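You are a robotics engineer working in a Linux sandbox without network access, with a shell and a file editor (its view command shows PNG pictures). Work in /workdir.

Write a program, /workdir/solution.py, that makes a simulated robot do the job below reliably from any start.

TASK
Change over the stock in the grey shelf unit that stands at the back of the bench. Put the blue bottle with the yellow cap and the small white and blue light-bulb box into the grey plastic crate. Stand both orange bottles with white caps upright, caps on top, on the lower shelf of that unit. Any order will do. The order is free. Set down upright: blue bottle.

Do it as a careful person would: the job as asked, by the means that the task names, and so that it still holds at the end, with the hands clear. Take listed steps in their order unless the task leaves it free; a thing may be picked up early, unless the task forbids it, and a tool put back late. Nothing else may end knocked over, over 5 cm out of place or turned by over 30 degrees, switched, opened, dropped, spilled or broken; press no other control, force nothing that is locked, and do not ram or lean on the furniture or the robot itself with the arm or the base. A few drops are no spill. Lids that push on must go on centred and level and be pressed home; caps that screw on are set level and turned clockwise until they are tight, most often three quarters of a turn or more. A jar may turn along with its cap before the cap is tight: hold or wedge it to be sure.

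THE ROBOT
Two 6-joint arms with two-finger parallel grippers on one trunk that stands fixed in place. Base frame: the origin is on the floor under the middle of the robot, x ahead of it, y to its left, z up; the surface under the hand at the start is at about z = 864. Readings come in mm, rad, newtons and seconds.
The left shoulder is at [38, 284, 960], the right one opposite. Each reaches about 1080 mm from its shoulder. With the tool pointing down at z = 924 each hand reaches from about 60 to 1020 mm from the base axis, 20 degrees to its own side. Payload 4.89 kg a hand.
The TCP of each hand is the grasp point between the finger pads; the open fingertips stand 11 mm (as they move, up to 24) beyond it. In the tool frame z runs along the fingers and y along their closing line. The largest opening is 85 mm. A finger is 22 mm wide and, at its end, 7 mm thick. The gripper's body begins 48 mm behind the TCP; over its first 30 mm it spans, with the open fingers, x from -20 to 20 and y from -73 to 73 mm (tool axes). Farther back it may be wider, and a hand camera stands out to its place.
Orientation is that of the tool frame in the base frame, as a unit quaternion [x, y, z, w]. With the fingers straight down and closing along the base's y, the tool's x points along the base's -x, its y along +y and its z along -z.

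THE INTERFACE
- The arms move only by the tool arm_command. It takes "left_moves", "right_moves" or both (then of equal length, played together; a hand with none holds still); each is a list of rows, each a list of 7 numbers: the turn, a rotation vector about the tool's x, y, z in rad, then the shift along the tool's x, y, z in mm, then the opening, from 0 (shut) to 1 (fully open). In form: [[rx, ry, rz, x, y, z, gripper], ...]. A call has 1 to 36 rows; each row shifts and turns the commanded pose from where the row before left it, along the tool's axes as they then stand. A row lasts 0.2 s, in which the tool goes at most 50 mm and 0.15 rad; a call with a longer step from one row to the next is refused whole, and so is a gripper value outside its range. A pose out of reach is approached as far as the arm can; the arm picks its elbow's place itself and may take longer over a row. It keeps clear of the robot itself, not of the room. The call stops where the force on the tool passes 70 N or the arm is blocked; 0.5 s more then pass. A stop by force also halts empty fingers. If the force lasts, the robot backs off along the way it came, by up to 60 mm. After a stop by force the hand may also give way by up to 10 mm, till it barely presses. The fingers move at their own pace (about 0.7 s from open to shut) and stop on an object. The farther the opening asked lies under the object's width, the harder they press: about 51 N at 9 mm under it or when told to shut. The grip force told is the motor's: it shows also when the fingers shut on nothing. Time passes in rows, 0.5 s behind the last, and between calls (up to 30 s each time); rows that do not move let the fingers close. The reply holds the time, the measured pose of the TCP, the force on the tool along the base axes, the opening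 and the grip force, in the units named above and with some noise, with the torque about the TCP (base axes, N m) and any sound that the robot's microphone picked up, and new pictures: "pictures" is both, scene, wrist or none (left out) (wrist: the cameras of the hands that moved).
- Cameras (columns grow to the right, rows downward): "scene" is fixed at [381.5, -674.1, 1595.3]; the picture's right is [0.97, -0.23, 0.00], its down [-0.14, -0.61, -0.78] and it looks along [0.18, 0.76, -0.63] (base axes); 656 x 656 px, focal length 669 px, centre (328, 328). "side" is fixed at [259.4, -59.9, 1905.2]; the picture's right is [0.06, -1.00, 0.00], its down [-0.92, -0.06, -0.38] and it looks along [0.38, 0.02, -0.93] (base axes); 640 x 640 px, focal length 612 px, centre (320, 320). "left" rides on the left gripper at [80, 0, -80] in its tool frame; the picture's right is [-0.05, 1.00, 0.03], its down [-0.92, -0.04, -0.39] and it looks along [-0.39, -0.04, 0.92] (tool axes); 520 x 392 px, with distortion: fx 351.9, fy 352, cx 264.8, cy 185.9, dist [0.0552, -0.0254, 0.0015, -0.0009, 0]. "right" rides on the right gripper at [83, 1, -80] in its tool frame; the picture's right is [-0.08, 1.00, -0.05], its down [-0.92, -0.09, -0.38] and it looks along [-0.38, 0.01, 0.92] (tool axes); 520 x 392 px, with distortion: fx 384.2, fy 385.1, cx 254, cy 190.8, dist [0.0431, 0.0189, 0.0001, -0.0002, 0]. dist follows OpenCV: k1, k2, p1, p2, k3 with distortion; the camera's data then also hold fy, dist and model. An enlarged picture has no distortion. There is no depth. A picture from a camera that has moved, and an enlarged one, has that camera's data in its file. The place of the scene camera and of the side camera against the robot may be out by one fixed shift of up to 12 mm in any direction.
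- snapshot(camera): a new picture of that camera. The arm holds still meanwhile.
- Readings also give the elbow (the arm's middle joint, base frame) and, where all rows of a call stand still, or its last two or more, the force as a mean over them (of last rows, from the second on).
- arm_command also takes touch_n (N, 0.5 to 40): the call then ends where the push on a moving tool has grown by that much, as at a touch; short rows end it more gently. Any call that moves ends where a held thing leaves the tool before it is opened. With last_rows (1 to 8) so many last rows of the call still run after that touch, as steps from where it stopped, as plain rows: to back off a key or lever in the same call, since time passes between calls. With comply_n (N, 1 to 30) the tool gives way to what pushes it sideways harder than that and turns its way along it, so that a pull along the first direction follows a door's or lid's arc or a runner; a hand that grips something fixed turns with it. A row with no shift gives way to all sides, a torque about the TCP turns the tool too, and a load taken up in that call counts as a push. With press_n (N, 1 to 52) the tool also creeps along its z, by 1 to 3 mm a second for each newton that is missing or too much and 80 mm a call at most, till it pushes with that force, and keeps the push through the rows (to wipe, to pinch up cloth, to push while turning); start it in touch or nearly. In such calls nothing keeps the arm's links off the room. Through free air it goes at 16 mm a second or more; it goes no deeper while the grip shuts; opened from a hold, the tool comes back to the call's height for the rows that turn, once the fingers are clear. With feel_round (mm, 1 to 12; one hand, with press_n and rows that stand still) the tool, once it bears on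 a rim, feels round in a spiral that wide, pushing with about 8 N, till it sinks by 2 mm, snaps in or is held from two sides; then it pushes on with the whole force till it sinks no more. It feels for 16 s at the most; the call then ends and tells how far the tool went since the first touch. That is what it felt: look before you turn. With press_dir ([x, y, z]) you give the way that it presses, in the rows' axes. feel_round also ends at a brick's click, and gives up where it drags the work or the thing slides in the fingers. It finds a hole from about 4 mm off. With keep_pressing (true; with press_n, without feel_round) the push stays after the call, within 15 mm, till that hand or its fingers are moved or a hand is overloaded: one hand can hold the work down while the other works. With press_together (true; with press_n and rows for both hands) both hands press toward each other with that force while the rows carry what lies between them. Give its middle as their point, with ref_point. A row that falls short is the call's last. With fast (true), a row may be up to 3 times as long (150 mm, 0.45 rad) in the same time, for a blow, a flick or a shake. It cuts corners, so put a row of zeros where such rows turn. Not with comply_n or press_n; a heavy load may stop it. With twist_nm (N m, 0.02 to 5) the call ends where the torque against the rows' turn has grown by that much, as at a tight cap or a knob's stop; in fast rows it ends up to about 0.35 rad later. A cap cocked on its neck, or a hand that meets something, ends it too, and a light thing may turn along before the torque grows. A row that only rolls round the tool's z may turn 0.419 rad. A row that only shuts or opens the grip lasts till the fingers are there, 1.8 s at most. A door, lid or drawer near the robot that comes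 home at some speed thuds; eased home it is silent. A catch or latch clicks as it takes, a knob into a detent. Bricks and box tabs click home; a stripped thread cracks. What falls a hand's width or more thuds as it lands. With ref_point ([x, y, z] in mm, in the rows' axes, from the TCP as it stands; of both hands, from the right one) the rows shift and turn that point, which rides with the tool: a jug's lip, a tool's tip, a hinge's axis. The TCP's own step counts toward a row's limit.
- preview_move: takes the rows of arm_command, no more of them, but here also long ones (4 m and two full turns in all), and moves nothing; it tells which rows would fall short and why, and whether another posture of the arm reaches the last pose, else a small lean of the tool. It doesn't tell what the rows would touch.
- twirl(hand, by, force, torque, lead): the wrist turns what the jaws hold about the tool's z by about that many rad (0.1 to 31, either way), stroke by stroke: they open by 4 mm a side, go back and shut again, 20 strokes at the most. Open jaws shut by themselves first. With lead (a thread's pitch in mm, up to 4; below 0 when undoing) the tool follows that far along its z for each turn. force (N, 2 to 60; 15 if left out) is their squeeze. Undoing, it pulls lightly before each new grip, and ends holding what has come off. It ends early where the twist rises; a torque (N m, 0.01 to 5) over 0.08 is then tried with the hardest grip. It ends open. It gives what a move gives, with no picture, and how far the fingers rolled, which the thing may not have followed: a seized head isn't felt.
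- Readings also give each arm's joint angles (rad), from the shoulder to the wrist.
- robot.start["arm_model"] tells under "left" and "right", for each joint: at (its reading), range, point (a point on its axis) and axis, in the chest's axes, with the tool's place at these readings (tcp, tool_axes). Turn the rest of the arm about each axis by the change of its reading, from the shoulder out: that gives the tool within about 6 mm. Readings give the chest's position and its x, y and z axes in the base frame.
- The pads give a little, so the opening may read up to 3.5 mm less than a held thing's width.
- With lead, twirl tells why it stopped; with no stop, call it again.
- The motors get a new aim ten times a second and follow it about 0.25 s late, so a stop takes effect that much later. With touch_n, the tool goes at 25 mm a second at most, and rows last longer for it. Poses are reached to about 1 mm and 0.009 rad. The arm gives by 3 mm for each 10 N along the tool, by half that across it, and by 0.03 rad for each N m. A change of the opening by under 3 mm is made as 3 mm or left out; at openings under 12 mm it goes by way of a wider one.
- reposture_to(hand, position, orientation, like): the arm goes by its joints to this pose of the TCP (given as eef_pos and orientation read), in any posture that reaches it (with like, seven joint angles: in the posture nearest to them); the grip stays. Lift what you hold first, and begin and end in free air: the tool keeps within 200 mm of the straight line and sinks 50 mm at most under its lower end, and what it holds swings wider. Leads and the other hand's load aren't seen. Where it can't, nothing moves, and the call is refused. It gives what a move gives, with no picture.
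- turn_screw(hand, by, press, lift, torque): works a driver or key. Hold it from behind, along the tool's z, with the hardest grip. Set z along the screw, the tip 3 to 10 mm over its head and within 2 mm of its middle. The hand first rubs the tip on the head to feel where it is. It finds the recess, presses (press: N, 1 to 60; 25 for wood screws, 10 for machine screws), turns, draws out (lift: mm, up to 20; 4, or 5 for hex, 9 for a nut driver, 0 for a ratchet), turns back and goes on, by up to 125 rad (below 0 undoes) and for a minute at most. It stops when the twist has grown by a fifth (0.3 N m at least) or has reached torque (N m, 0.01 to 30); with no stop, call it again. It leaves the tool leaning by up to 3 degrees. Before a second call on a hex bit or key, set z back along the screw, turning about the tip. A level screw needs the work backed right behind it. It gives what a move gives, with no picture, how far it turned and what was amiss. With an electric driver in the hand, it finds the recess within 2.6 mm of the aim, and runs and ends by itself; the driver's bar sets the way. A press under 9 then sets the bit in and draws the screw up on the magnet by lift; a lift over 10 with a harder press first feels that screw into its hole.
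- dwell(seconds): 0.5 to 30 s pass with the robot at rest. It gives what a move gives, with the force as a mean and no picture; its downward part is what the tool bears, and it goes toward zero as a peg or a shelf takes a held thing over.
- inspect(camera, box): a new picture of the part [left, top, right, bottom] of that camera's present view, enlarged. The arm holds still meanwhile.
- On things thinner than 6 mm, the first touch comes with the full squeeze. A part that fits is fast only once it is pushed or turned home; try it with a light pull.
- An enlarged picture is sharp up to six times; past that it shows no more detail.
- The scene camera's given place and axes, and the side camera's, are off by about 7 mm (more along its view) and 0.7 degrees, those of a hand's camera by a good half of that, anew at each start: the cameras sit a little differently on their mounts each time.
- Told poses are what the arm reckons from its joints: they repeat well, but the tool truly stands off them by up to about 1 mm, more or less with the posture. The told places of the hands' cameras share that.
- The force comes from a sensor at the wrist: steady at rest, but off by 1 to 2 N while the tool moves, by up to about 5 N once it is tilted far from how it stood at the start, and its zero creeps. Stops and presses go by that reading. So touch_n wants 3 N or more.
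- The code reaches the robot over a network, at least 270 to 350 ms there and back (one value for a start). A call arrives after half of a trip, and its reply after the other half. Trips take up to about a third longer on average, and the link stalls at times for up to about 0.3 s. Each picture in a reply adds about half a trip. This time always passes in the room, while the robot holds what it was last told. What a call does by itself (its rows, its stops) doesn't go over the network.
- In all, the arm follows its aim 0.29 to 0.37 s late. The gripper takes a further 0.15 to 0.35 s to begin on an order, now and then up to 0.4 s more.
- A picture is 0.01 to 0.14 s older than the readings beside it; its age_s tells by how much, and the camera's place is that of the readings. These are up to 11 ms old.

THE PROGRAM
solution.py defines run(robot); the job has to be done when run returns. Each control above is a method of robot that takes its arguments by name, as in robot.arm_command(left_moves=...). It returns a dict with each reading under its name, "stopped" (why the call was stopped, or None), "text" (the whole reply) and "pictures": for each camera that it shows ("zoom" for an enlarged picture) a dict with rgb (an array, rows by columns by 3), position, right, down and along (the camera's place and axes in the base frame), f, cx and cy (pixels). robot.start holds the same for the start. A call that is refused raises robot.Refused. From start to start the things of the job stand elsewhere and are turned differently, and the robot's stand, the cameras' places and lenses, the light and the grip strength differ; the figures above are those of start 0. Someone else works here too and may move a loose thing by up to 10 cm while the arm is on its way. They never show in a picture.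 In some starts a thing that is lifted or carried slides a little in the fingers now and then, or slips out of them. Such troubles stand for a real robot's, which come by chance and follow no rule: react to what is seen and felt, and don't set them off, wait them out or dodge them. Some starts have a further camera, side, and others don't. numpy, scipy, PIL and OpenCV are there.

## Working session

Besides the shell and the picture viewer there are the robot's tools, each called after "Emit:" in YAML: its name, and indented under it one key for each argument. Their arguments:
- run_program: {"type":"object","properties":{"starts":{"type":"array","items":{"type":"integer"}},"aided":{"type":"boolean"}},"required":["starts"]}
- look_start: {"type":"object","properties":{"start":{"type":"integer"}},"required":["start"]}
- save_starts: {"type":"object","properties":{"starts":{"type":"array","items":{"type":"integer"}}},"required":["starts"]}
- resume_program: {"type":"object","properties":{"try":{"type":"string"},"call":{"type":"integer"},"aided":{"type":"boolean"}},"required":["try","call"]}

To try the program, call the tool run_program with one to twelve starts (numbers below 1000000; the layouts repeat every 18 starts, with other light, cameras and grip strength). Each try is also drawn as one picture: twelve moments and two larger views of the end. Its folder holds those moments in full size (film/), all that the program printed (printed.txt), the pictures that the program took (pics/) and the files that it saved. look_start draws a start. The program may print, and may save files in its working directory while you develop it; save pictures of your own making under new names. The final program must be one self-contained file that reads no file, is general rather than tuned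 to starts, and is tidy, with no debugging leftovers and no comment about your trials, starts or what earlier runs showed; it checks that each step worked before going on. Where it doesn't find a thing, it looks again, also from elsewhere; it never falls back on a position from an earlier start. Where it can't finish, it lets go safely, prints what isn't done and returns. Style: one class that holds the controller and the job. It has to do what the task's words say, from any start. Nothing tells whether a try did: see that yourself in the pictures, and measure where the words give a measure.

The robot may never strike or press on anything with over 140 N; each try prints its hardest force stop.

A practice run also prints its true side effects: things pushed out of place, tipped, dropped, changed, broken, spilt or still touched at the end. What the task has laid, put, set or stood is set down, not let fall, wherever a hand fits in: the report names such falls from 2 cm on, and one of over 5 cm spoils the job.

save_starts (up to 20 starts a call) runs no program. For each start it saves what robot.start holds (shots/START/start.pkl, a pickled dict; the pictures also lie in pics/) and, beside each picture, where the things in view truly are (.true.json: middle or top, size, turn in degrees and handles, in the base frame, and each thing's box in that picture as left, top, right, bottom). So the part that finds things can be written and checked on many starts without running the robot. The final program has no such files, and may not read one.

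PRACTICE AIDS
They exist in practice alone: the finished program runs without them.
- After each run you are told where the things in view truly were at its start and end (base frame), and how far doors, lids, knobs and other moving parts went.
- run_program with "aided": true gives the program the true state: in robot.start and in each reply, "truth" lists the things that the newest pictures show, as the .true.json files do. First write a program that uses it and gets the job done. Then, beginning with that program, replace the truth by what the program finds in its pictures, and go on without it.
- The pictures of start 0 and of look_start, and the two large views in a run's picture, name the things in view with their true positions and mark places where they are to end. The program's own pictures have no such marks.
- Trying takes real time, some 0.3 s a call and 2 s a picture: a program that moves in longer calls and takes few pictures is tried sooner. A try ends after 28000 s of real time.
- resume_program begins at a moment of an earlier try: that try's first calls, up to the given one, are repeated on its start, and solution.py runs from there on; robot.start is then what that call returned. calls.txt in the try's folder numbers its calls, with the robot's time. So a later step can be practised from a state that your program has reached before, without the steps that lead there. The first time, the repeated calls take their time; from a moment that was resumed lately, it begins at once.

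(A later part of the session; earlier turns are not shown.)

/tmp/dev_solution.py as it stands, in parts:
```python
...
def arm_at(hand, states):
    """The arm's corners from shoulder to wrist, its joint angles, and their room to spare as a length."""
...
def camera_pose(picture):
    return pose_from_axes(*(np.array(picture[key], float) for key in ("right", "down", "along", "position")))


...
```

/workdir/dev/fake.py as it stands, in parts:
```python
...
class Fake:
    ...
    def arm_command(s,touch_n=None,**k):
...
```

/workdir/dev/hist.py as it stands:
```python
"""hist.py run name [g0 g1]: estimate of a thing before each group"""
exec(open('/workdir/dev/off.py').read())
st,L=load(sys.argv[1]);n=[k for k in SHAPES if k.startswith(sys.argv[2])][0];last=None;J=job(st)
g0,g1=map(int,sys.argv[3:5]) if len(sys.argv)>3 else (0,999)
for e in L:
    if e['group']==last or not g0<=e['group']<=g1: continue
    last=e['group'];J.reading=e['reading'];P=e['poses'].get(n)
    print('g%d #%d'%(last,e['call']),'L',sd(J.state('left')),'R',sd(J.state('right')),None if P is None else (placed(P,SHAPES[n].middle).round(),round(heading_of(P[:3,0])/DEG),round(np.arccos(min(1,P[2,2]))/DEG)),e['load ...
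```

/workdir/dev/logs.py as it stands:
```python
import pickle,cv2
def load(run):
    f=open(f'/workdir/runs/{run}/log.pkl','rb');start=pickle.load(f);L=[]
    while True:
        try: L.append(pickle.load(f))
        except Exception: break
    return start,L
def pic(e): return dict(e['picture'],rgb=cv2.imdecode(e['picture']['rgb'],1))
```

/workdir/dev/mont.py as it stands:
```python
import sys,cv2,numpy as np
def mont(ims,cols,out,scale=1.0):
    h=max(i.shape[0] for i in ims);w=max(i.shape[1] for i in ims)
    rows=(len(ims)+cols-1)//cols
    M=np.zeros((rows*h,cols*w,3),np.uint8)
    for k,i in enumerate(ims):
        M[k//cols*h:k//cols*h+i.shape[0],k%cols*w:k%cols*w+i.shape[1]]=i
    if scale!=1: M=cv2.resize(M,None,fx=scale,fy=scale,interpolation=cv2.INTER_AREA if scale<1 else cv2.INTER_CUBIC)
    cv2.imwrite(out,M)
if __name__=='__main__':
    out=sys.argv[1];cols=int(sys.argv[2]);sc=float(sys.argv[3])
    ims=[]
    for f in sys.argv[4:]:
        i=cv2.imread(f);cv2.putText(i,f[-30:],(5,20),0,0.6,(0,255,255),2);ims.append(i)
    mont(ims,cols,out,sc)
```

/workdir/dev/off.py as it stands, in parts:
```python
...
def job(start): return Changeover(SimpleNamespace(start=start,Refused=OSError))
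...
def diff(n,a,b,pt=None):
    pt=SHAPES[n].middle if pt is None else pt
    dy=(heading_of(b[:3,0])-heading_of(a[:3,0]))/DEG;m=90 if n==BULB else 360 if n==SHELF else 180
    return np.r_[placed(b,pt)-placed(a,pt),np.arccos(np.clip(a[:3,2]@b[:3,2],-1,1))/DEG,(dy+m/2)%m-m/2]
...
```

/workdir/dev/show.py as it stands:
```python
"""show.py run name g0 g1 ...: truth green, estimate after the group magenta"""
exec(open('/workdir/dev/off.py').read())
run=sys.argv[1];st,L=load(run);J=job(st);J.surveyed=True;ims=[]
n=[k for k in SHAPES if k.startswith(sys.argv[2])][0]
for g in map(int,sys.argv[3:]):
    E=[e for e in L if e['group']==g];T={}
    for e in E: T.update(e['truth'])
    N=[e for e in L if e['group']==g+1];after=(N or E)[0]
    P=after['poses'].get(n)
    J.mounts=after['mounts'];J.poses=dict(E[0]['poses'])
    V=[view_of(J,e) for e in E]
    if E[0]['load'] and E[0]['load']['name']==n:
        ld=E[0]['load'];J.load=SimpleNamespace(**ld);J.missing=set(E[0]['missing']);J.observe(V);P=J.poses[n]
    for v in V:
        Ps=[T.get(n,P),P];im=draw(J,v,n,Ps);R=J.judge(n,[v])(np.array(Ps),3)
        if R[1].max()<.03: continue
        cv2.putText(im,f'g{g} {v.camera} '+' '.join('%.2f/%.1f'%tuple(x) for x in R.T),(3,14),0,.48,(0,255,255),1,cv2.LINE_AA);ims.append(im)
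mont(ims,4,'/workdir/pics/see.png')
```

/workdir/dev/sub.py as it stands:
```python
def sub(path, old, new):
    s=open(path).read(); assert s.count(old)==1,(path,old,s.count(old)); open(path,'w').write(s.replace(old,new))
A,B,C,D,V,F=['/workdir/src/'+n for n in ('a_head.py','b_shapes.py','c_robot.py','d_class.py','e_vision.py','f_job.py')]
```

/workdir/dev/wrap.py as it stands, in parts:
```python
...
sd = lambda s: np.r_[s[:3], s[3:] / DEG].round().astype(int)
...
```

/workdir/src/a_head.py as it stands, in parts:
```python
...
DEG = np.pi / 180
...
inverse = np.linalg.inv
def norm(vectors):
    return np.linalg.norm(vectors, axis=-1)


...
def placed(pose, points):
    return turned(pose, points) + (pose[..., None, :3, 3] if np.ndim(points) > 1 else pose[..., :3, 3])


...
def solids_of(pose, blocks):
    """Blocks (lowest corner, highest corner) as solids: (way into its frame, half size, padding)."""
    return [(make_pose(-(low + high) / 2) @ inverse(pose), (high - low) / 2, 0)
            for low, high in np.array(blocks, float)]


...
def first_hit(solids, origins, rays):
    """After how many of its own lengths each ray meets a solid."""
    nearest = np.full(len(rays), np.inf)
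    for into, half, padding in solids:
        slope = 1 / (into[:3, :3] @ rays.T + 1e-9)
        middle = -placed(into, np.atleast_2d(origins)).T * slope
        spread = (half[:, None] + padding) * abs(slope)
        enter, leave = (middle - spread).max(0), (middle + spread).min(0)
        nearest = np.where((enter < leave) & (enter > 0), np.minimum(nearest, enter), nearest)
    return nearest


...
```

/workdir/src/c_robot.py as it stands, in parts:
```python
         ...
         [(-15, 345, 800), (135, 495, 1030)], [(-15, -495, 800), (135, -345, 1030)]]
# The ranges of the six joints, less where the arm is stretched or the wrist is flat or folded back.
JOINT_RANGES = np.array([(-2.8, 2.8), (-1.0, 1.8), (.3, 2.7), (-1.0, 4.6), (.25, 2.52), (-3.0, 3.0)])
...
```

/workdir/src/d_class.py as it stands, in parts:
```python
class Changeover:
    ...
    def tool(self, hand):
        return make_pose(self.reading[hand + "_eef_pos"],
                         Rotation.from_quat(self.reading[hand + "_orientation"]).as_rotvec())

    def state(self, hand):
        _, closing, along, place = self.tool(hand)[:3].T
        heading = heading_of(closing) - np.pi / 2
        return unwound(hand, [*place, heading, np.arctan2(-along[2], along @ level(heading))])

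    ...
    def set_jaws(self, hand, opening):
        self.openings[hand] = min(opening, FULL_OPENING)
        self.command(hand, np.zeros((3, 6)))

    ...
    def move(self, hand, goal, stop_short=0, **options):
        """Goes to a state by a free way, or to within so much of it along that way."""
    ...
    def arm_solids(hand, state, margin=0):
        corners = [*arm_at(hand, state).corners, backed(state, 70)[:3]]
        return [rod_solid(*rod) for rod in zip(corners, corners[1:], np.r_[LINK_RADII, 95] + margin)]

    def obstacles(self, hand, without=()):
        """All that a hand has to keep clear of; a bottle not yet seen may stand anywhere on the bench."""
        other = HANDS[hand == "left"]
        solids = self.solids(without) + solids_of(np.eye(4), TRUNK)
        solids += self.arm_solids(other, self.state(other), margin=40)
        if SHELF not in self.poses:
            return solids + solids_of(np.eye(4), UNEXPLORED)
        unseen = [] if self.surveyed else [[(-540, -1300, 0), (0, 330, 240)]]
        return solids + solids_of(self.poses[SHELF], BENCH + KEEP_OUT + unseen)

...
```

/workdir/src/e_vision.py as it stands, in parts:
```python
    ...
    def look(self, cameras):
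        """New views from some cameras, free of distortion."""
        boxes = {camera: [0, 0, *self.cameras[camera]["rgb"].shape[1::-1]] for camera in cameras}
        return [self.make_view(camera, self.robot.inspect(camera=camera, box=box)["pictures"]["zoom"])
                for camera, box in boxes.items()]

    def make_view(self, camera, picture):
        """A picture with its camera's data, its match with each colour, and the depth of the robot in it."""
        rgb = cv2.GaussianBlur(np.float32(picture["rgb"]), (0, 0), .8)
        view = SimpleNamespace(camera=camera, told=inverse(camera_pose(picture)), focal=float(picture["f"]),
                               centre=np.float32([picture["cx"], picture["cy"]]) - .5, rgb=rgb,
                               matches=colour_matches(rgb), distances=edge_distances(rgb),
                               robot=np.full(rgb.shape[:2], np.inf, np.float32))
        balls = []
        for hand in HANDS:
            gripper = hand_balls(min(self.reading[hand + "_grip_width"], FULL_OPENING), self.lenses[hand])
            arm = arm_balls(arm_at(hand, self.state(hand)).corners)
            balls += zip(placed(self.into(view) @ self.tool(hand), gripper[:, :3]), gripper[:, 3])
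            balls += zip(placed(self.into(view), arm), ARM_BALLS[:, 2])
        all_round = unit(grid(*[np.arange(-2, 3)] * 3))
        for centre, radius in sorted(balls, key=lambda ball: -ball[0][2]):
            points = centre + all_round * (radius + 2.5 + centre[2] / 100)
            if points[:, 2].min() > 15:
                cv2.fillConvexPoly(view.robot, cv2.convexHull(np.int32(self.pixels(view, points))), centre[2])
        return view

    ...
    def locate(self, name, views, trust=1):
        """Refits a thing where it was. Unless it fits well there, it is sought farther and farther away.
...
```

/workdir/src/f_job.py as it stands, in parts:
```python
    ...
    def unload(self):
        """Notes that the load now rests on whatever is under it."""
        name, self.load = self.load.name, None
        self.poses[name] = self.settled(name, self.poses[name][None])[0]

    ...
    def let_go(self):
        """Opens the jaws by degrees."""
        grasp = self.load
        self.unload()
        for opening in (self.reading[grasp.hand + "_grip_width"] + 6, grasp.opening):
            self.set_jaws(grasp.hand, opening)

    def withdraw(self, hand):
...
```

```bash
cd /workdir; python3 dev/show.py 018_start522 first 15 16 17 18 27; python3 - <<'EOF'
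exec(open('/workdir/dev/off.py').read())
st,L=load('018_start522');J=job(st)
print({c:np.round(st['pictures'][c]['position']) for c in st['pictures']})
for g in (14,15,16,17,18,25,26,27):
    e=[e for e in L if e['group']==g][0];r=e['reading'];J.reading=r
    print(g,sd(J.state('left')),r['left_ft_force'],r['left_moment'],r['left_grip_width'],r['left_grip_force'])
print(arm_at('right',J.state('right')).corners)
EOF
```

```text
{'scene': array([ 355., -652., 1614.]), 'right': array([ 272., -162., 1360.]), 'left': array([ 348.,  212., 1353.]), 'side': array([ 444.,  110., 1957.])}
14 [597  72 905  17  90] [-0.8, -0.6, 1.3] [0.08, -0.08, 0.0] 67.2 0.2
15 [ 520   50 1069   16   45] [1.2, -1.9, -4.2] [0.27, -0.13, 0.17] 36.4 77.2
16 [ 712  232 1206    6   18] [1.2, -1.8, -3.2] [0.09, 0.25, 0.24] 36.4 76.2
17 [ 824  328 1164    0    4] [0.8, -1.1, -3.6] [0.02, 0.34, 0.15] 36.0 73.7
18 [ 706  328 1159    0    4] [1.7, -1.1, 1.5] [0.01, 0.29, 0.12] 67.2 0.2
25 [556 360 967 175  73] [-0.5, -0.6, -6.5] [0.14, 0.6, -0.05] 36.4 83.0
26 [ 761  326 1188   22   18] [1.6, -1.5, -4.6] [0.06, 0.16, 0.24] 36.8 83.8
27 [ 822  324 1164    0    8] [1.2, -1.5, -4.0] [0.0, 0.34, 0.2] 36.4 82.8
[[  60.  -420.   960. ]
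 [ 175.8 -344.9  960. ]
 [ 185.2 -359.5 1384.6]
 [  75.3 -430.8 1384.6]
 [ 237.1 -680.2 1640.1]
 [ 343.6 -611.2 1640.1]
 [ 393.4 -687.9 1599.8]]
```

View /workdir/pics/see.png

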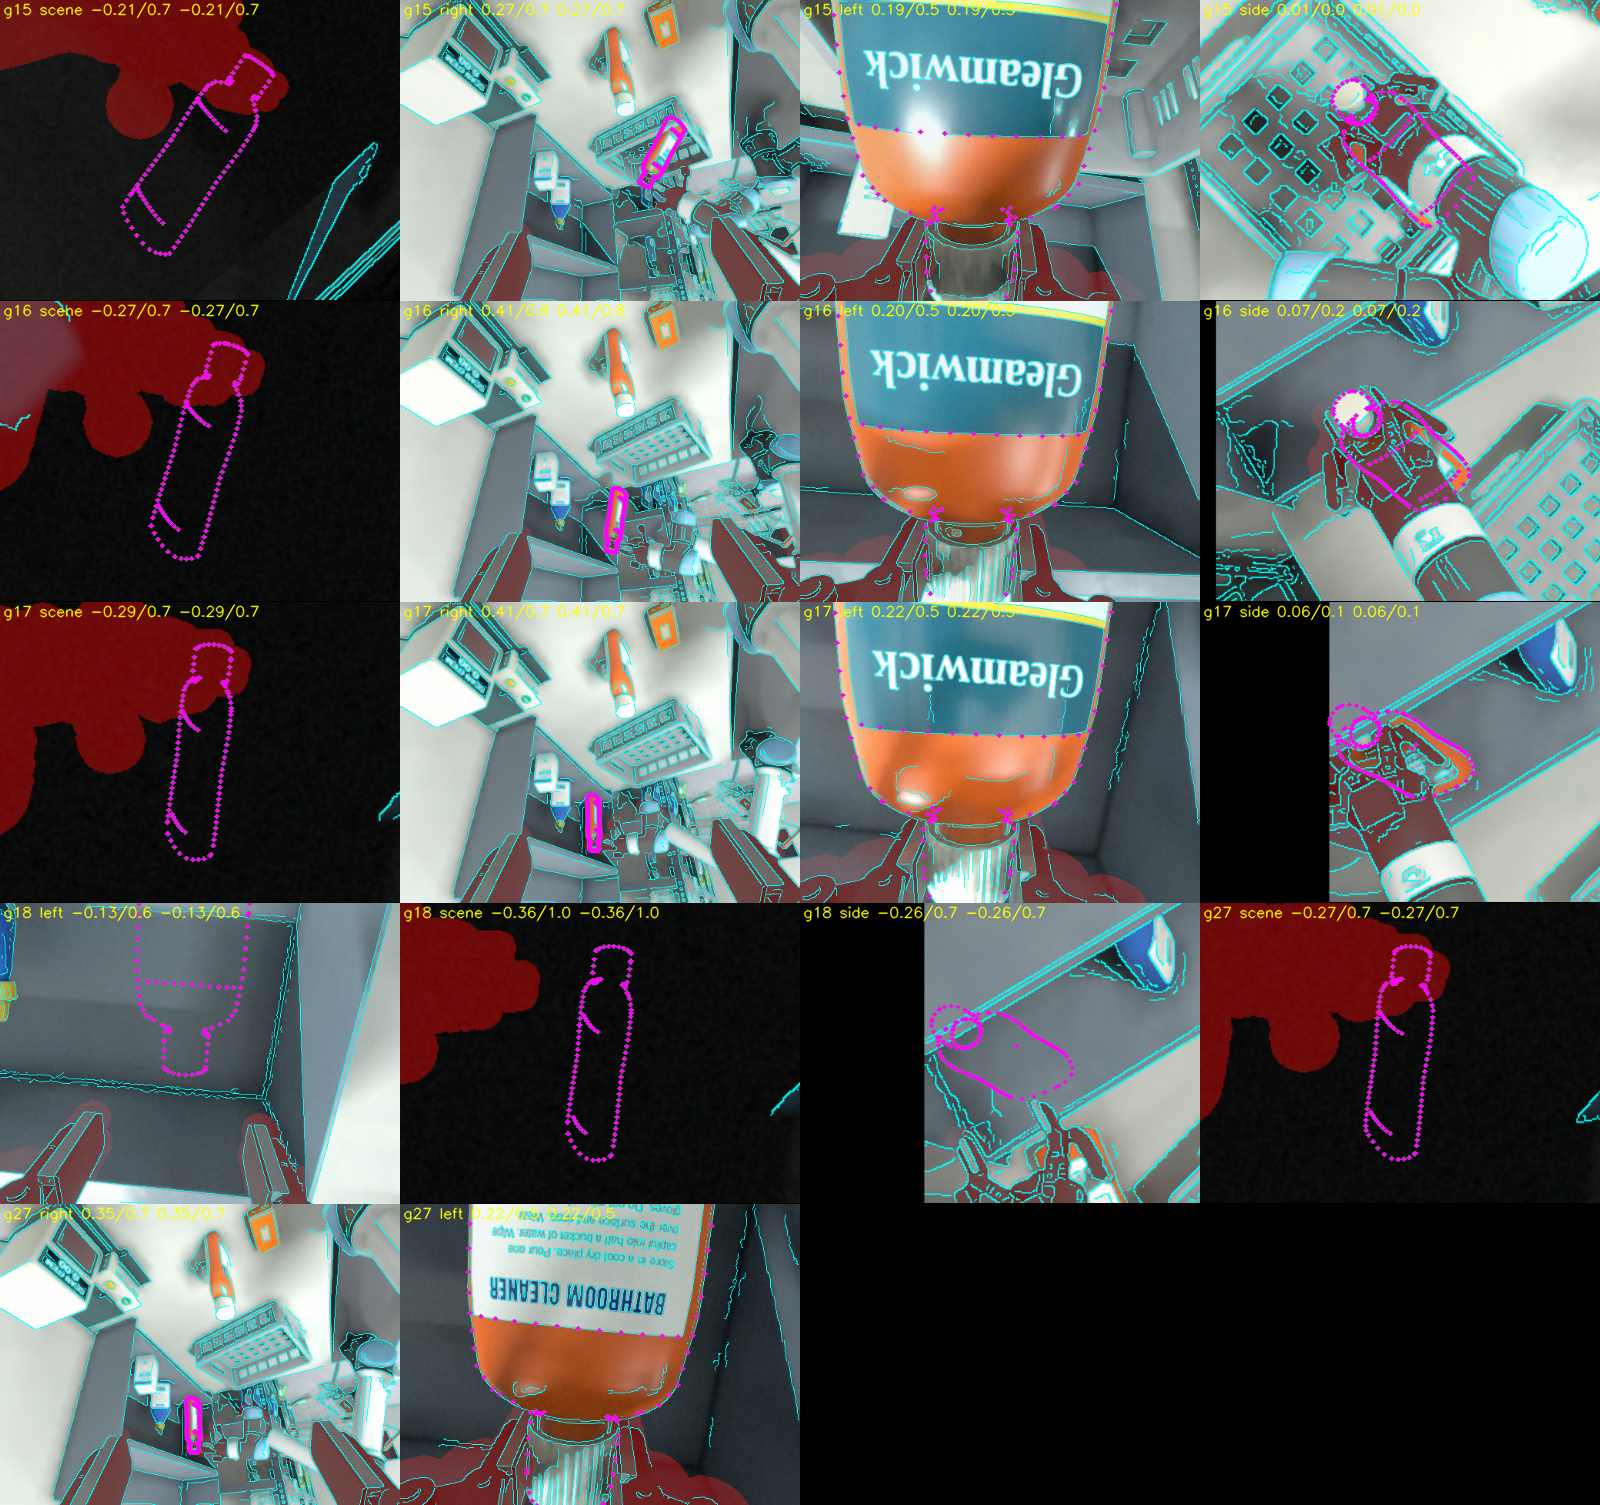

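```bash
cd /workdir; cat > solution.py <<'EOF'
import numpy as np
def show(tag, r):
    T = r['truth']; T = T['things'] if isinstance(T, dict) else T
    print(tag, r['left_eef_pos'], r['left_ft_force'], r['left_moment'], r['left_grip_width'], r['left_grip_force'], [(t['name'][-6:], t['centre'], t.get('tilt'), t.get('yaw')) for t in T if 'cleaner' in t['name'] and t['centre'][1] > 0])
def run(robot):
    show('start', robot.snapshot(camera='right'))
    for w in (42, 42, 67, 67):
        robot.arm_command(left_moves=[[0]*6+[w/85]]*3)
        show(w, robot.snapshot(camera='right'))
EOF
```

```text
(no output)
```

Emit:
resume_program:
  try: "018_start522"
  call: 66
  aided: true

```text
start 522: the program crashed; ended at 220 s after 1 calls; force stops 0; side effects: bath cleaner/cap is still touched; picture: runs/019_start522/film.png
truly, at the start (base frame, mm): bathroom cleaner bottle middle [502.0, 36.0, 899.0], turned -74.0 degrees; lower display shelf top [864.0, 125.0, 934.0], turned -87.0 degrees; boxed bulb middle [843.0, -43.0, 992.0], turned -17.0 degrees; tote top [487.0, 86.0, 876.0], turned 16.0 degrees; toilet gel bottle middle [886.0, 128.0, 1028.0], turned 151.0 degrees; bathroom cleaner bottle middle [479.0, -321.0, 977.0], turned -89.0 degrees; bathroom cleaner cap middle [479.0, -321.0, 1079.0], turned -89.0 degrees; grey tote middle [487.0, 86.0, 919.0], turned 16.0 degrees; battery box middle [362.0, -328.0, 884.0], turned -87.0 degrees; bathroom cleaner cap middle [599.0, 64.0, 899.0], turned -74.0 degrees
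truly, at the end (base frame, mm): bathroom cleaner bottle middle [827.0, 327.0, 1048.0], turned -102.0 degrees; lower display shelf top [864.0, 125.0, 934.0], turned -87.0 degrees; boxed bulb middle [843.0, -43.0, 992.0], turned -17.0 degrees; tote top [487.0, 86.0, 876.0], turned 16.0 degrees; toilet gel bottle middle [886.0, 128.0, 1028.0], turned 151.0 degrees; bathroom cleaner bottle middle [479.0, -321.0, 977.0], turned -89.0 degrees; bathroom cleaner cap middle [830.0, 327.0, 1149.0], turned -102.0 degrees; toilet gel cap middle [886.0, 128.0, 1129.0], turned 151.0 degrees; bathroom cleaner cap middle [479.0, -321.0, 1079.0], turned -89.0 degrees
truly, parts that move: print key slides from 0 (shut) to 2 (open) mm: -0 at the start, -0 to -0 on the way, -0 at the end; left bench drawer slides from 0 (shut) to 330 (open) mm: 0 at the start, 0 to 0 on the way, 0 at the end
Traceback (most recent call last):
  File "solution.py", line 6, in run
    show('start', robot.snapshot(camera='right'))
    ~~~~^^^^^^^^^^^^^^^^^^^^^^^^^^^^^^^^^^^^^^^^^
  File "solution.py", line 4, in show
    print(tag, r['left_eef_pos'], r['left_ft_force'], r['left_moment'], r['left_grip_width'], r['left_grip_force'], [(t['name'][-6:], t['centre'], t.get('tilt'), t.get('yaw')) for t in T if 'cleaner' in t['name'] and t['centre'][1] > 0])
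               ~^^^^^^^^^^^^^^^^
KeyError: 'left_eef_pos'
```

```bash
cd /workdir; cat > solution.py <<'EOF'
import numpy as np
def show(tag, r, s):
    T = s['truth']; T = T['things'] if isinstance(T, dict) else T
    print(tag, r['t'], r['left_eef_pos'], r['left_ft_force'], r['left_moment'], r['left_grip_width'], r['left_grip_force'], [(t['name'][-6:], t['centre'], t.get('tilt'), t.get('yaw')) for t in T if 'cleaner' in t['name'] and t['centre'][1] > 0])
def run(robot):
    show('start', robot.start, robot.snapshot(camera='right'))
    for w in (42, 42, 67, 67):
        show(w, robot.arm_command(left_moves=[[0]*6+[w/85]]*3), robot.snapshot(camera='right'))
EOF
```

```text
(no output)
```

Emit:
resume_program:
  try: "018_start522"
  call: 66
  aided: true

```text
start 522: the program ran to its end; ended at 230 s after 9 calls; force stops 0; side effects: bath cleaner/cap is still touched; picture: runs/020_start522/film.png
truly, at the start (base frame, mm): bathroom cleaner bottle middle [502.0, 36.0, 899.0], turned -74.0 degrees; lower display shelf top [864.0, 125.0, 934.0], turned -87.0 degrees; boxed bulb middle [843.0, -43.0, 992.0], turned -17.0 degrees; tote top [487.0, 86.0, 876.0], turned 16.0 degrees; toilet gel bottle middle [886.0, 128.0, 1028.0], turned 151.0 degrees; bathroom cleaner bottle middle [479.0, -321.0, 977.0], turned -89.0 degrees; bathroom cleaner cap middle [479.0, -321.0, 1079.0], turned -89.0 degrees; grey tote middle [487.0, 86.0, 919.0], turned 16.0 degrees; battery box middle [362.0, -328.0, 884.0], turned -87.0 degrees; bathroom cleaner cap middle [599.0, 64.0, 899.0], turned -74.0 degrees
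truly, at the end (base frame, mm): bathroom cleaner bottle middle [823.0, 343.0, 1047.0], turned -108.0 degrees; lower display shelf top [864.0, 125.0, 934.0], turned -87.0 degrees; boxed bulb middle [843.0, -43.0, 992.0], turned -17.0 degrees; tote top [487.0, 86.0, 876.0], turned 16.0 degrees; toilet gel bottle middle [886.0, 128.0, 1028.0], turned 151.0 degrees; bathroom cleaner bottle middle [479.0, -321.0, 977.0], turned -89.0 degrees; bathroom cleaner cap middle [823.0, 343.0, 1149.0], turned -108.0 degrees; toilet gel cap middle [886.0, 128.0, 1129.0], turned 151.0 degrees; bathroom cleaner cap middle [479.0, -321.0, 1079.0], turned -89.0 degrees
start 219.5 [824.4, 327.5, 1151.4] [0.9, -1.7, 1.3] [0.02, 0.33, 0.15] 35.7 73.6 [('bottle', [827.0, 327.0, 1048.0], 2, -102.0), ('er cap', [830.0, 327.0, 1149.0], 2, -102.0)]
42 222.5 [824.6, 327.5, 1151.1] [1.1, -1.7, -0.3] [-0.01, 0.32, 0.23] 42.3 0.0 [('bottle', [826.0, 331.0, 1048.0], 1, -105.0), ('er cap', [828.0, 331.0, 1149.0], 1, -105.0)]
42 224.5 [824.6, 327.5, 1151.1] [1.3, -1.5, -0.2] [-0.02, 0.27, 0.2] 42.3 0.1 [('bottle', [826.0, 331.0, 1048.0], 1, -105.0), ('er cap', [828.0, 331.0, 1149.0], 1, -105.0)]
67 227.1 [824.5, 327.5, 1152.3] [1.2, -0.2, 2.2] [0.01, 0.28, 0.13] 67.2 0.1 [('bottle', [823.0, 343.0, 1047.0], 0, -108.0), ('er cap', [823.0, 343.0, 1149.0], 0, -108.0)]
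67 229.1 [824.5, 327.4, 1151.8] [1.0, -0.4, 2.0] [0.01, 0.28, 0.15] 67.2 0.4 [('bottle', [823.0, 343.0, 1047.0], 0, -108.0), ('er cap', [823.0, 343.0, 1149.0], 0, -108.0)]
```

```bash
cd /workdir; cat > dev/t_rel.py <<'EOF'
"""shift of a thing across the jaws from just before release to just after"""
exec(open('/workdir/dev/off.py').read())
runs=sorted(p.split('/')[-2] for a in sys.argv[1:] for p in glob.glob(f'/workdir/runs/{a}*/log.pkl'));n=0;W=[]
for run in runs:
    st,L=load(run);J=job(st);G={}
    for e in L: G.setdefault(e['group'],e)
    for g in sorted(G):
        if G[g]['load'] and g+2 in G and not G[g+1]['load']:
            ld=G[g]['load'];J.reading=r=G[g]['reading'];h=ld['hand'];nm=ld['name'];n+=1
            d=diff(nm,G[g+1]['poses'][nm],G[g+2]['poses'][nm]);loc=d[:3]@J.tool(h)[:3,:3]
            ws=[G[k]['reading'][h+'_grip_width'] for k in range(g-2,g+1) if G[k]['load']]
            W.append((ws[-1],r[h+'_grip_force'],J.state(h)[4]/DEG))
            if abs(loc[1])>3 or nm in G[g+2]['missing']: print(run,g,nm[:5],loc,'yaw %.0f'%d[4],'w',ws,'N',r[h+'_grip_force'],'pitch %.0f'%(J.state(h)[4]/DEG))
print(n,'releases');W=np.array(W)
for lo,hi in((27,32),(33,39),(39.5,47)):
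    w=W[(W[:,0]>lo)&(W[:,0]<hi)]
    if len(w): print(lo,hi,len(w),'width',np.percentile(w[:,0],(0,10,50,90,100)),'force',np.percentile(w[:,1],(0,10,50,90,100)))
EOF
python3 dev/t_rel.py 009 010 011 017 018
cat > solution.py <<'EOF'
import numpy as np
from scipy.spatial.transform import Rotation
def run(robot):
    r = robot.start
    def go(tag, w, d=(0, 0, 0), n=3):
        nonlocal r
        d = np.array(d) @ Rotation.from_quat(r['left_orientation']).as_matrix() / n
        r = robot.arm_command(left_moves=[[0, 0, 0, *map(float, d), w / 85]] * n)
        T = robot.snapshot(camera='right')['truth']; T = T['things'] if isinstance(T, dict) else T
        print(tag, r['left_eef_pos'], r['left_ft_force'], r['left_grip_width'], r['left_grip_force'], [(t['centre'], t.get('tilt'), t.get('yaw')) for t in T if 'cleaner cap' in t['name'] and t['centre'][1] > 0])
    go('open', 44); go('light', 35); go('open', 46); go('shut', 0); go('wide', 60)
    for i in range(4): go('up', 60, (0, 0, 3))
    go('down', 60, (0, 0, -12)); go('down', 60, (0, 0, -3)); go('down', 60, (0, 0, -3)); go('wide', 70)
EOF
```

```text
009_start102 17 secon [ 0.8  4.7 -0.5] yaw 0 w [36.3, 36.3, 36.3] N 30.0 pitch 12
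009_start103 25 secon [ 0.6 -3.3 -0.7] yaw 1 w [36.8, 36.3, 36.3] N 23.4 pitch 17
009_start104 17 secon [ 1.3 -4.2 -0.5] yaw 0 w [36.4, 36.4, 36.4] N 30.0 pitch 13
009_start116 17 secon [ 1.  -3.1 -0.2] yaw 0 w [36.7, 36.7, 36.4] N 45.5 pitch 18
010_start202 40 first [  0.9 -39.3 -25.2] yaw 10 w [35.6] N 40.3 pitch 0
010_start205 17 secon [ 0.5 -3.6 -0.3] yaw 6 w [36.9, 36.9, 36.9] N 89.3 pitch 1
010_start213 39 secon [  2.3 -56.3 -12.5] yaw -2 w [36.4] N 55.4 pitch 8
011_start308 33 first [ 0.1 -4.1  0.7] yaw 1 w [36.9, 36.9, 36.9] N 58.5 pitch 6
011_start309 17 secon [ 0.8  4.1 -2.2] yaw -7 w [36.7, 36.7, 36.4] N 72.7 pitch 3
011_start310 17 first [ 1.  -3.9 -2.6] yaw -2 w [36.9, 36.9, 36.9] N 32.6 pitch 10
017_start402 37 blue  [  4.3 -12.6   2.3] yaw 3 w [17.3, 16.8, 16.8] N 94.7 pitch 16
017_start402 43 first [51.2 58.7 65.9] yaw 15 w [35.5] N 94.7 pitch 8
017_start403 35 blue  [118.6  65.4 -30.2] yaw 37 w [29.7] N 78.7 pitch 30
017_start405 32 light [0. 0. 0.] yaw 0 w [56.4, 55.7, 54.7] N 2.1 pitch 30
017_start406 27 light [ 44.4   5.8 -22.2] yaw 14 w [54.7] N 4.0 pitch 38
018_start512 61 blue  [ -8.9 -38.3  39. ] yaw 3 w [29.3] N 20.5 pitch 16
018_start513 17 secon [ 0.7 -3.1 -0.5] yaw 3 w [37.0, 37.0, 37.0] N 31.5 pitch 10
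018_start515 41 first [ 0.2 -3.3  1.5] yaw 2 w [36.8, 36.4, 36.4] N 77.1 pitch 16
018_start520 17 first [ 0.5 -3.4 -0. ] yaw -1 w [36.7, 36.7, 36.7] N 63.7 pitch 7
018_start522 17 first [0. 0. 0.] yaw 0 w [36.4, 36.4, 36.0] N 73.7 pitch 4
018_start523 34 blue  [  3.6 -17.2  -0.7] yaw -11 w [29.2, 23.7, 23.7] N 71.8 pitch 22
196 releases
27 32 46 width [28.9 29.1 29.2 29.6 29.7] force [20.5 24.9 56.  88.7 97.4]
33 39 76 width [35.5 35.7 36.4 36.8 37. ] force [18.8 24.2 51.1 83.9 94.7]
39.5 47 26 width [41.6 42.  43.6 44.2 44.5] force [21.8 25.  53.5 80.8 86.5]
```

Emit:
resume_program:
  try: "018_start522"
  call: 66
  aided: true

```text
start 522: the program ran to its end; ended at 249 s after 26 calls; force stops 0; side effects: none; picture: runs/021_start522/film.png
truly, at the start (base frame, mm): bathroom cleaner bottle middle [502.0, 36.0, 899.0], turned -74.0 degrees; lower display shelf top [864.0, 125.0, 934.0], turned -87.0 degrees; boxed bulb middle [843.0, -43.0, 992.0], turned -17.0 degrees; tote top [487.0, 86.0, 876.0], turned 16.0 degrees; toilet gel bottle middle [886.0, 128.0, 1028.0], turned 151.0 degrees; bathroom cleaner bottle middle [479.0, -321.0, 977.0], turned -89.0 degrees; bathroom cleaner cap middle [479.0, -321.0, 1079.0], turned -89.0 degrees; grey tote middle [487.0, 86.0, 919.0], turned 16.0 degrees; battery box middle [362.0, -328.0, 884.0], turned -87.0 degrees; bathroom cleaner cap middle [599.0, 64.0, 899.0], turned -74.0 degrees
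truly, at the end (base frame, mm): bathroom cleaner bottle middle [823.0, 331.0, 1047.0], turned -105.0 degrees; lower display shelf top [864.0, 125.0, 934.0], turned -87.0 degrees; boxed bulb middle [843.0, -43.0, 992.0], turned -17.0 degrees; tote top [487.0, 86.0, 876.0], turned 16.0 degrees; toilet gel bottle middle [886.0, 128.0, 1028.0], turned 151.0 degrees; bathroom cleaner bottle middle [479.0, -321.0, 977.0], turned -89.0 degrees; bathroom cleaner cap middle [823.0, 331.0, 1149.0], turned -105.0 degrees; toilet gel cap middle [886.0, 128.0, 1129.0], turned 151.0 degrees; bathroom cleaner cap middle [479.0, -321.0, 1079.0], turned -89.0 degrees
open [824.6, 327.4, 1151.0] [1.2, -1.7, -0.6] 44.4 0.0 [([828.0, 332.0, 1149.0], 1, -105.0)]
light [824.6, 327.8, 1151.6] [1.7, -0.6, 1.0] 36.4 3.9 [([829.0, 328.0, 1149.0], 2, -105.0)]
open [824.6, 327.8, 1151.6] [1.6, -1.3, 1.8] 45.5 0.1 [([824.0, 331.0, 1149.0], 0, -105.0)]
shut [824.8, 327.9, 1151.9] [1.2, -0.1, 1.7] 36.0 87.6 [([824.0, 328.0, 1149.0], 1, -105.0)]
wide [824.5, 327.1, 1151.9] [1.0, -0.7, 1.6] 60.5 0.1 [([823.0, 331.0, 1149.0], 0, -105.0)]
up [824.5, 327.3, 1153.8] [1.1, -1.1, 0.5] 60.5 0.1 [([823.0, 331.0, 1149.0], 0, -105.0)]
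up [824.6, 327.3, 1156.8] [1.7, -0.8, 0.8] 60.5 0.0 [([823.0, 331.0, 1149.0], 0, -105.0)]
up [824.6, 327.1, 1159.7] [1.7, -0.7, 0.6] 60.5 0.1 [([823.0, 331.0, 1149.0], 0, -105.0)]
up [824.8, 327.0, 1162.4] [1.8, -0.6, 0.9] 60.5 0.0 [([823.0, 331.0, 1149.0], 0, -105.0)]
down [824.6, 327.1, 1150.9] [1.6, -0.5, 2.0] 60.5 0.0 [([823.0, 331.0, 1149.0], 0, -105.0)]
down [824.5, 327.4, 1147.7] [1.7, -0.2, 1.3] 60.5 0.4 [([823.0, 331.0, 1149.0], 0, -105.0)]
down [824.4, 327.2, 1144.8] [1.8, 0.0, 1.9] 60.5 0.1 [([823.0, 331.0, 1149.0], 0, -105.0)]
wide [824.4, 327.2, 1144.8] [1.7, -0.1, 1.8] 70.3 0.1 [([823.0, 331.0, 1149.0], 0, -105.0)]
```

```bash
cd /workdir; cat > dev/probe.sh <<'EOS'
#!/bin/bash
# probe.sh hand camera capname "statements"
cat > /workdir/solution.py <<EOF
import numpy as np
from scipy.spatial.transform import Rotation
def run(robot):
    r = robot.start
    def go(w, d=(0, 0, 0), n=3):
        nonlocal r
        e = np.array(d) @ Rotation.from_quat(r['$1_orientation']).as_matrix() / n
        r = robot.arm_command($1_moves=[[0, 0, 0, *map(float, e), w / 85]] * n)
        T = robot.snapshot(camera='$2')['truth']; T = T['things'] if isinstance(T, dict) else T
        print(w, d, r['$1_eef_pos'], r['$1_ft_force'], r['$1_grip_width'], r['$1_grip_force'], [(t['centre'], t.get('tilt'), t.get('yaw')) for t in T if ' cap' in t['name'] and np.linalg.norm(np.subtract(t['centre'], r['$1_eef_pos'])) < 150])
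    $3
EOF
EOS
chmod +x dev/probe.sh; dev/probe.sh left right "go(37); go(46); go(46,(0,0,3)); go(46,(0,0,3)); go(46,(0,0,4)); go(46,(0,0,-10)); go(56)"; python3 dev/hist.py 018_start523 blue 31 36; sed -n 150,166p runs/018_start523/calls.txt | tr '\n' ';'
```

```text
g31 #137 L [ 953  131 1112  -15   16] R [ 434 -556 1230   66   55] (array([ 958.,  129., 1034.]), -18, 0) None w60 85 
g32 #144 L [ 953  131 1122  -15   16] R [ 435 -556 1230   66   55] (array([ 958.,  129., 1045.]), -18, 0) blue  w29 85 
g33 #149 L [ 580  324 1152   17   32] R [ 434 -556 1230   66   55] (array([ 564.,  320., 1076.]), 14, 16) blue  w24 85 
g34 #154 L [ 479  354 1092   30   22] R [ 435 -556 1230   66   55] (array([493., 356., 990.]), 27, 4) blue  w24 85 
g35 #164 L [ 421  316 1107   29   24] R [ 434 -556 1230   66   55] (array([494., 355., 978.]), 27, 5) None w60 85 
g36 #168 L [ 437  557 1399  -58   55] R [ 434 -556 1230   66   55] (array([500., 340., 975.]), -164, 0) None w60 85 
150 292.2 s inspect;151 292.8 s inspect;152 293.3 s inspect;153 297.0 s arm_command;154 297.3 s inspect;155 297.9 s inspect;156 298.6 s inspect;157 299.1 s inspect;158 302.4 s arm_command;159 305.8 s arm_command;160 307.8 s arm_command;161 310.2 s arm_command;162 312.4 s arm_command;163 314.7 s arm_command;164 315.0 s inspect;165 315.5 s inspect;166 316.2 s inspect;
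```

Emit:
resume_program:
  try: "018_start522"
  call: 66
  aided: true

```text
start 522: the program ran to its end; ended at 235 s after 14 calls; force stops 0; side effects: none; picture: runs/022_start522/film.png
truly, at the start (base frame, mm): bathroom cleaner bottle middle [502.0, 36.0, 899.0], turned -74.0 degrees; lower display shelf top [864.0, 125.0, 934.0], turned -87.0 degrees; boxed bulb middle [843.0, -43.0, 992.0], turned -17.0 degrees; tote top [487.0, 86.0, 876.0], turned 16.0 degrees; toilet gel bottle middle [886.0, 128.0, 1028.0], turned 151.0 degrees; bathroom cleaner bottle middle [479.0, -321.0, 977.0], turned -89.0 degrees; bathroom cleaner cap middle [479.0, -321.0, 1079.0], turned -89.0 degrees; grey tote middle [487.0, 86.0, 919.0], turned 16.0 degrees; battery box middle [362.0, -328.0, 884.0], turned -87.0 degrees; bathroom cleaner cap middle [599.0, 64.0, 899.0], turned -74.0 degrees
truly, at the end (base frame, mm): bathroom cleaner bottle middle [823.0, 332.0, 1047.0], turned -105.0 degrees; lower display shelf top [864.0, 125.0, 934.0], turned -87.0 degrees; boxed bulb middle [843.0, -43.0, 992.0], turned -17.0 degrees; tote top [487.0, 86.0, 876.0], turned 16.0 degrees; toilet gel bottle middle [886.0, 128.0, 1028.0], turned 151.0 degrees; bathroom cleaner bottle middle [479.0, -321.0, 977.0], turned -89.0 degrees; bathroom cleaner cap middle [823.0, 332.0, 1149.0], turned -105.0 degrees; toilet gel cap middle [886.0, 128.0, 1129.0], turned 151.0 degrees; bathroom cleaner cap middle [479.0, -321.0, 1079.0], turned -89.0 degrees
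37 (0, 0, 0) [824.5, 327.7, 1151.9] [1.5, -0.7, 1.8] 37.1 0.3 [([829.0, 328.0, 1149.0], 2, -105.0)]
46 (0, 0, 0) [824.5, 327.7, 1151.5] [1.9, -1.4, 1.3] 46.5 0.1 [([823.0, 332.0, 1149.0], 0, -105.0)]
46 (0, 0, 3) [824.4, 327.6, 1153.8] [1.3, -1.2, 1.0] 46.5 0.0 [([823.0, 332.0, 1149.0], 0, -105.0)]
46 (0, 0, 3) [824.7, 327.7, 1156.8] [1.1, -0.9, 1.1] 46.5 0.2 [([823.0, 332.0, 1149.0], 0, -105.0)]
46 (0, 0, 4) [824.9, 327.6, 1160.4] [1.4, -0.8, 0.4] 46.5 0.0 [([823.0, 332.0, 1149.0], 0, -105.0)]
46 (0, 0, -10) [824.6, 327.4, 1150.8] [1.4, -0.8, 1.1] 46.5 0.1 [([823.0, 332.0, 1149.0], 0, -105.0)]
56 (0, 0, 0) [824.5, 327.4, 1151.0] [1.4, -0.8, 1.1] 56.3 0.2 [([823.0, 332.0, 1149.0], 0, -105.0)]
```

```bash
cd /workdir; dev/probe.sh left scene "go(0); go(29.7); go(40); go(60)"
```

```text
(no output)
```

Emit:
resume_program:
  try: "018_start523"
  call: 160
  aided: true

```text
start 523: the program ran to its end; ended at 318 s after 8 calls; force stops 0; side effects: toilet gel/cap is still touched; picture: runs/023_start523/film.png
truly, at the start (base frame, mm): bathroom cleaner bottle middle [498.0, 236.0, 889.0], turned -136.0 degrees; lower display shelf top [973.0, 130.0, 925.0], turned -86.0 degrees; boxed bulb middle [938.0, 21.0, 982.0], turned 108.0 degrees; tote top [535.0, 260.0, 867.0], turned -48.0 degrees; toilet gel bottle middle [958.0, 130.0, 1019.0], turned -18.0 degrees; bathroom cleaner bottle middle [594.0, 25.0, 968.0], turned 24.0 degrees; bathroom cleaner cap middle [594.0, 25.0, 1069.0], turned 24.0 degrees; battery box middle [517.0, -225.0, 875.0], turned -86.0 degrees; grey tote middle [535.0, 260.0, 910.0], turned -48.0 degrees; bathroom cleaner cap middle [569.0, 163.0, 889.0], turned -136.0 degrees; print key middle [840.0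, -331.0, 956.0], slid to -0.0 (shut 0.0, open 2.0); clear key middle [844.0, -386.0, 956.0], slid to -0.0 (shut 0.0, open 2.0)
truly, at the end (base frame, mm): bathroom cleaner bottle middle [955.0, 330.0, 1038.0], turned -87.0 degrees; lower display shelf top [973.0, 130.0, 925.0], turned -86.0 degrees; boxed bulb middle [612.0, 226.0, 924.0]; tote top [535.0, 260.0, 867.0], turned -48.0 degrees; toilet gel bottle middle [500.0, 341.0, 961.0], turned 18.0 degrees; bathroom cleaner bottle middle [594.0, 25.0, 968.0], turned 24.0 degrees; toilet gel cap middle [500.0, 341.0, 1062.0], turned 18.0 degrees; grey tote middle [535.0, 260.0, 910.0], turned -48.0 degrees; bathroom cleaner cap middle [594.0, 25.0, 1069.0], turned 24.0 degrees
truly, parts that move: print key slides from 0 (shut) to 2 (open) mm: -0 at the start, -0 to -0 on the way, -0 at the end; clear key slides from 0 (shut) to 2 (open) mm: -0 at the start, -0 to -0 on the way, -0 at the end; left bench drawer slides from 0 (shut) to 330 (open) mm: 0 at the start, 0 to 0 on the way, 0 at the end; order carton front flap turns from -90 (shut) to 60 (open) degrees: 6 at the start, 6 to 6 on the way, 6 at the end; labeller roll lid turns from 0 (shut) to 105 (open) degrees: -0 at the start, -0 to -0 on the way, -0 at the end
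0 (0, 0, 0) [479.7, 353.9, 1077.7] [-1.7, -1.3, -0.1] 23.7 71.8 [([489.0, 364.0, 1062.0], 7, 19.0)]
29.7 (0, 0, 0) [480.0, 353.9, 1077.8] [-1.9, -1.3, 0.0] 30.0 0.2 [([492.0, 361.0, 1062.0], 6, 19.0)]
40 (0, 0, 0) [480.1, 353.9, 1077.7] [-2.0, -1.6, -0.4] 40.0 0.0 [([494.0, 357.0, 1062.0], 5, 19.0)]
60 (0, 0, 0) [480.1, 353.8, 1077.7] [-1.7, -1.5, -0.5] 60.1 0.3 [([500.0, 341.0, 1062.0], 0, 18.0)]
```

```bash
cd /workdir; ls dev; cat dev/logs.py
```

```text
all.sh
base.py
build.sh
cal.pkl
cal0.py
cal1.py
calib_truth.py
fake.py
grasps.py
hist.py
ik0.py
logs.py
mc.py
mk_surveys.py
mont.py
off.py
par.sh
prev.py
probe.sh
rect.py
resid.py
see.py
show.py
stats.py
sub.py
surveys
t_cal.py
t_obs.py
t_rel.py
t_shelf.py
tr.py
tri.py
v0.py
wrap.py
import pickle,cv2
def load(run):
    f=open(f'/workdir/runs/{run}/log.pkl','rb');start=pickle.load(f);L=[]
    while True:
        try: L.append(pickle.load(f))
        except Exception: break
    return start,L
def pic(e): return dict(e['picture'],rgb=cv2.imdecode(e['picture']['rgb'],1))
```

```bash
cd /workdir; python3 - <<'EOF'
exec(open('/workdir/dev/sub.py').read())
sub(A,'''        nearest = np.where((enter < leave) & (enter > 0), np.minimum(nearest, enter), nearest)
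''','''        nearest = np.where(enter < leave, np.minimum(nearest, enter), nearest)
''')
sub(A,'''enter, leave = (middle - spread).max(0), (middle + spread).min(0)''','''enter, leave = (middle - spread).max(0, initial=0), (middle + spread).min(0)''')
sub(V,'''            if points[:, 2].min() > 15:
''','''            points = points[points[:, 2] > 15]
            if len(points) > 2:
''')
sub(D,'''        solids += self.arm_solids(other, self.state(other), margin=40)
''','''        solids += self.arm_solids(other, self.state(other), margin=40)
        for camera in self.fixed_cameras:
            solids += solids_of(camera_pose(self.cameras[camera]), CAMERA_CASE)
''')
sub(C,'''# The ranges of the six joints''','''CAMERA_CASE = [[(-30, -30, -60), (30, 30, 10)]]
# The ranges of the six joints''')
sub(F,'''        """Opens the jaws by degrees."""
        grasp = self.load
        self.unload()
        for opening in (self.reading[grasp.hand + "_grip_width"] + 6, grasp.opening):
            self.set_jaws(grasp.hand, opening)
''','''        """Opens the jaws by degrees. If the thing leans on a finger or clings to it, they centre on it and retry."""
        grasp = self.load
        hand, name, width = grasp.hand, grasp.name, self.reading[grasp.hand + "_grip_width"]
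        self.unload()
        for _ in range(3):
            for opening in (width + 1, width + 9, grasp.opening):
                self.set_jaws(hand, opening)
            self.locate(name, self.look([hand, *self.fixed_cameras]), trust=.3)
            aside = placed(inverse(self.tool(hand)) @ self.poses[name], grasp.hold.point)[1]
            if name in self.missing or not 9 < abs(aside) < 30:
                return
            self.move(hand, self.state(hand) + np.r_[aside * self.tool(hand)[:3, 1], 0, 0], touch_n=10)
''')
EOF
python3 - <<'EOF'
import pickle,numpy as np
for s in range(18):
    st=pickle.load(open(f'/workdir/shots/{s}/start.pkl','rb'))
    print(s,{c:np.round(p['position']).astype(int).tolist() for c,p in st['pictures'].items() if c in('scene','side')},end='; ')
EOF
echo; python3 dev/hist.py 018_start512 blue 30 34;  python3 dev/hist.py 018_start512 second 14 21
```

```text
0 {'scene': [382, -674, 1595], 'side': [259, -60, 1905]}; 1 {'scene': [583, -738, 1520], 'side': [192, 1494, 1873]}; 2 {'scene': [22, 924, 1741], 'side': [453, -225, 1936]}; 3 {'scene': [268, -739, 1640], 'side': [230, -290, 2253]}; 4 {'scene': [475, -575, 1573], 'side': [371, 67, 1907]}; 5 {'scene': [-313, 993, 2139], 'side': [326, -110, 2077]}; 6 {'scene': [440, -429, 1816], 'side': [404, 158, 1942]}; 7 {'scene': [583, -643, 1556], 'side': [452, -62, 1914]}; 8 {'scene': [569, 698, 1628], 'side': [534, 116, 1988]}; 9 {'scene': [313, 774, 1596], 'side': [24, 1320, 2022]}; 10 {'scene': [445, -950, 1766], 'side': [470, 65, 1966]}; 11 {'scene': [622, -544, 1672], 'side': [509, 207, 1943]}; 12 {'scene': [-1032, 1030, 2046], 'side': [281, 417, 2088]}; 13 {'scene': [441, -803, 1541], 'side': [443, 96, 1970]}; 14 {'scene': [466, 1049, 1239], 'side': [326, -1142, 1295]}; 15 {'scene': [511, 676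, 1653], 'side': [392, -38, 1966]}; 16 {'scene': [174, -840, 1379], 'side': [-125, -1489, 1608]}; 17 {'scene': [450, 787, 1524], 'side': [515, -32, 1991]}; 
g30 #133 L [ 895   68 1151    0    8] R [ 530 -590 1230   60   55] (array([1050., -137., 1028.]), -41, 0) None w67 85 
g31 #137 L [ 528  590 1229  -68   55] R [ 530 -590 1230   60   55] (array([1050., -137., 1028.]), -41, 0) None w67 85 
g32 #144 L [ 528  590 1229  -68   55] R [ 530 -591 1401   58   55] (array([1050., -137., 1028.]), -41, 0) None w67 60 
g33 #149 L [ 528  590 1229  -68   55] R [ 514 -615 1436   57   55] (array([1050., -137., 1028.]), -41, 0) None w67 60 
g34 #156 L [ 528  590 1229  -68   55] R [ 600 -242 1064  -14    0] (array([1050., -137., 1028.]), -41, 0) None w67 67 
g14 #42 L [ 546   26  890 -117   98] R [ 530 -591 1229   60   55] (array([585., 120., 885.]), -27, 90) None w67 85 
g15 #50 L [ 583   98 1053 -117   53] R [ 530 -591 1229   60   55] (array([614., 158., 978.]), -27, 45) secon w36 85 
g16 #55 L [ 912   72 1184  -26   25] R [ 530 -591 1229   60   55] (array([ 904.,   75., 1083.]), 60, 8) secon w36 85 
g17 #60 L [1014   71 1150    0   25] R [ 530 -591 1229   60   55] (array([1019.,   69., 1047.]), 81, 1) secon w36 85 
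g18 #64 L [1014   71 1150    0   25] R [ 530 -591 1229   60   55] (array([1019.,   69., 1047.]), 80, 1) secon w36 85 
g19 #68 L [1014   71 1150    0   25] R [ 530 -591 1229   60   55] (array([1019.,   69., 1047.]), 80, 1) secon w36 85 
g20 #73 L [ 815 -149 1117  -19   26] R [ 530 -591 1229   60   55] (array([ 818., -151., 1015.]), 60, 1) secon w36 85 
g21 #78 L [ 728 -272 1080  -30   25] R [ 530 -591 1229   60   55] (array([ 733., -276.,  977.]), 49, 0) secon w36 85 
```

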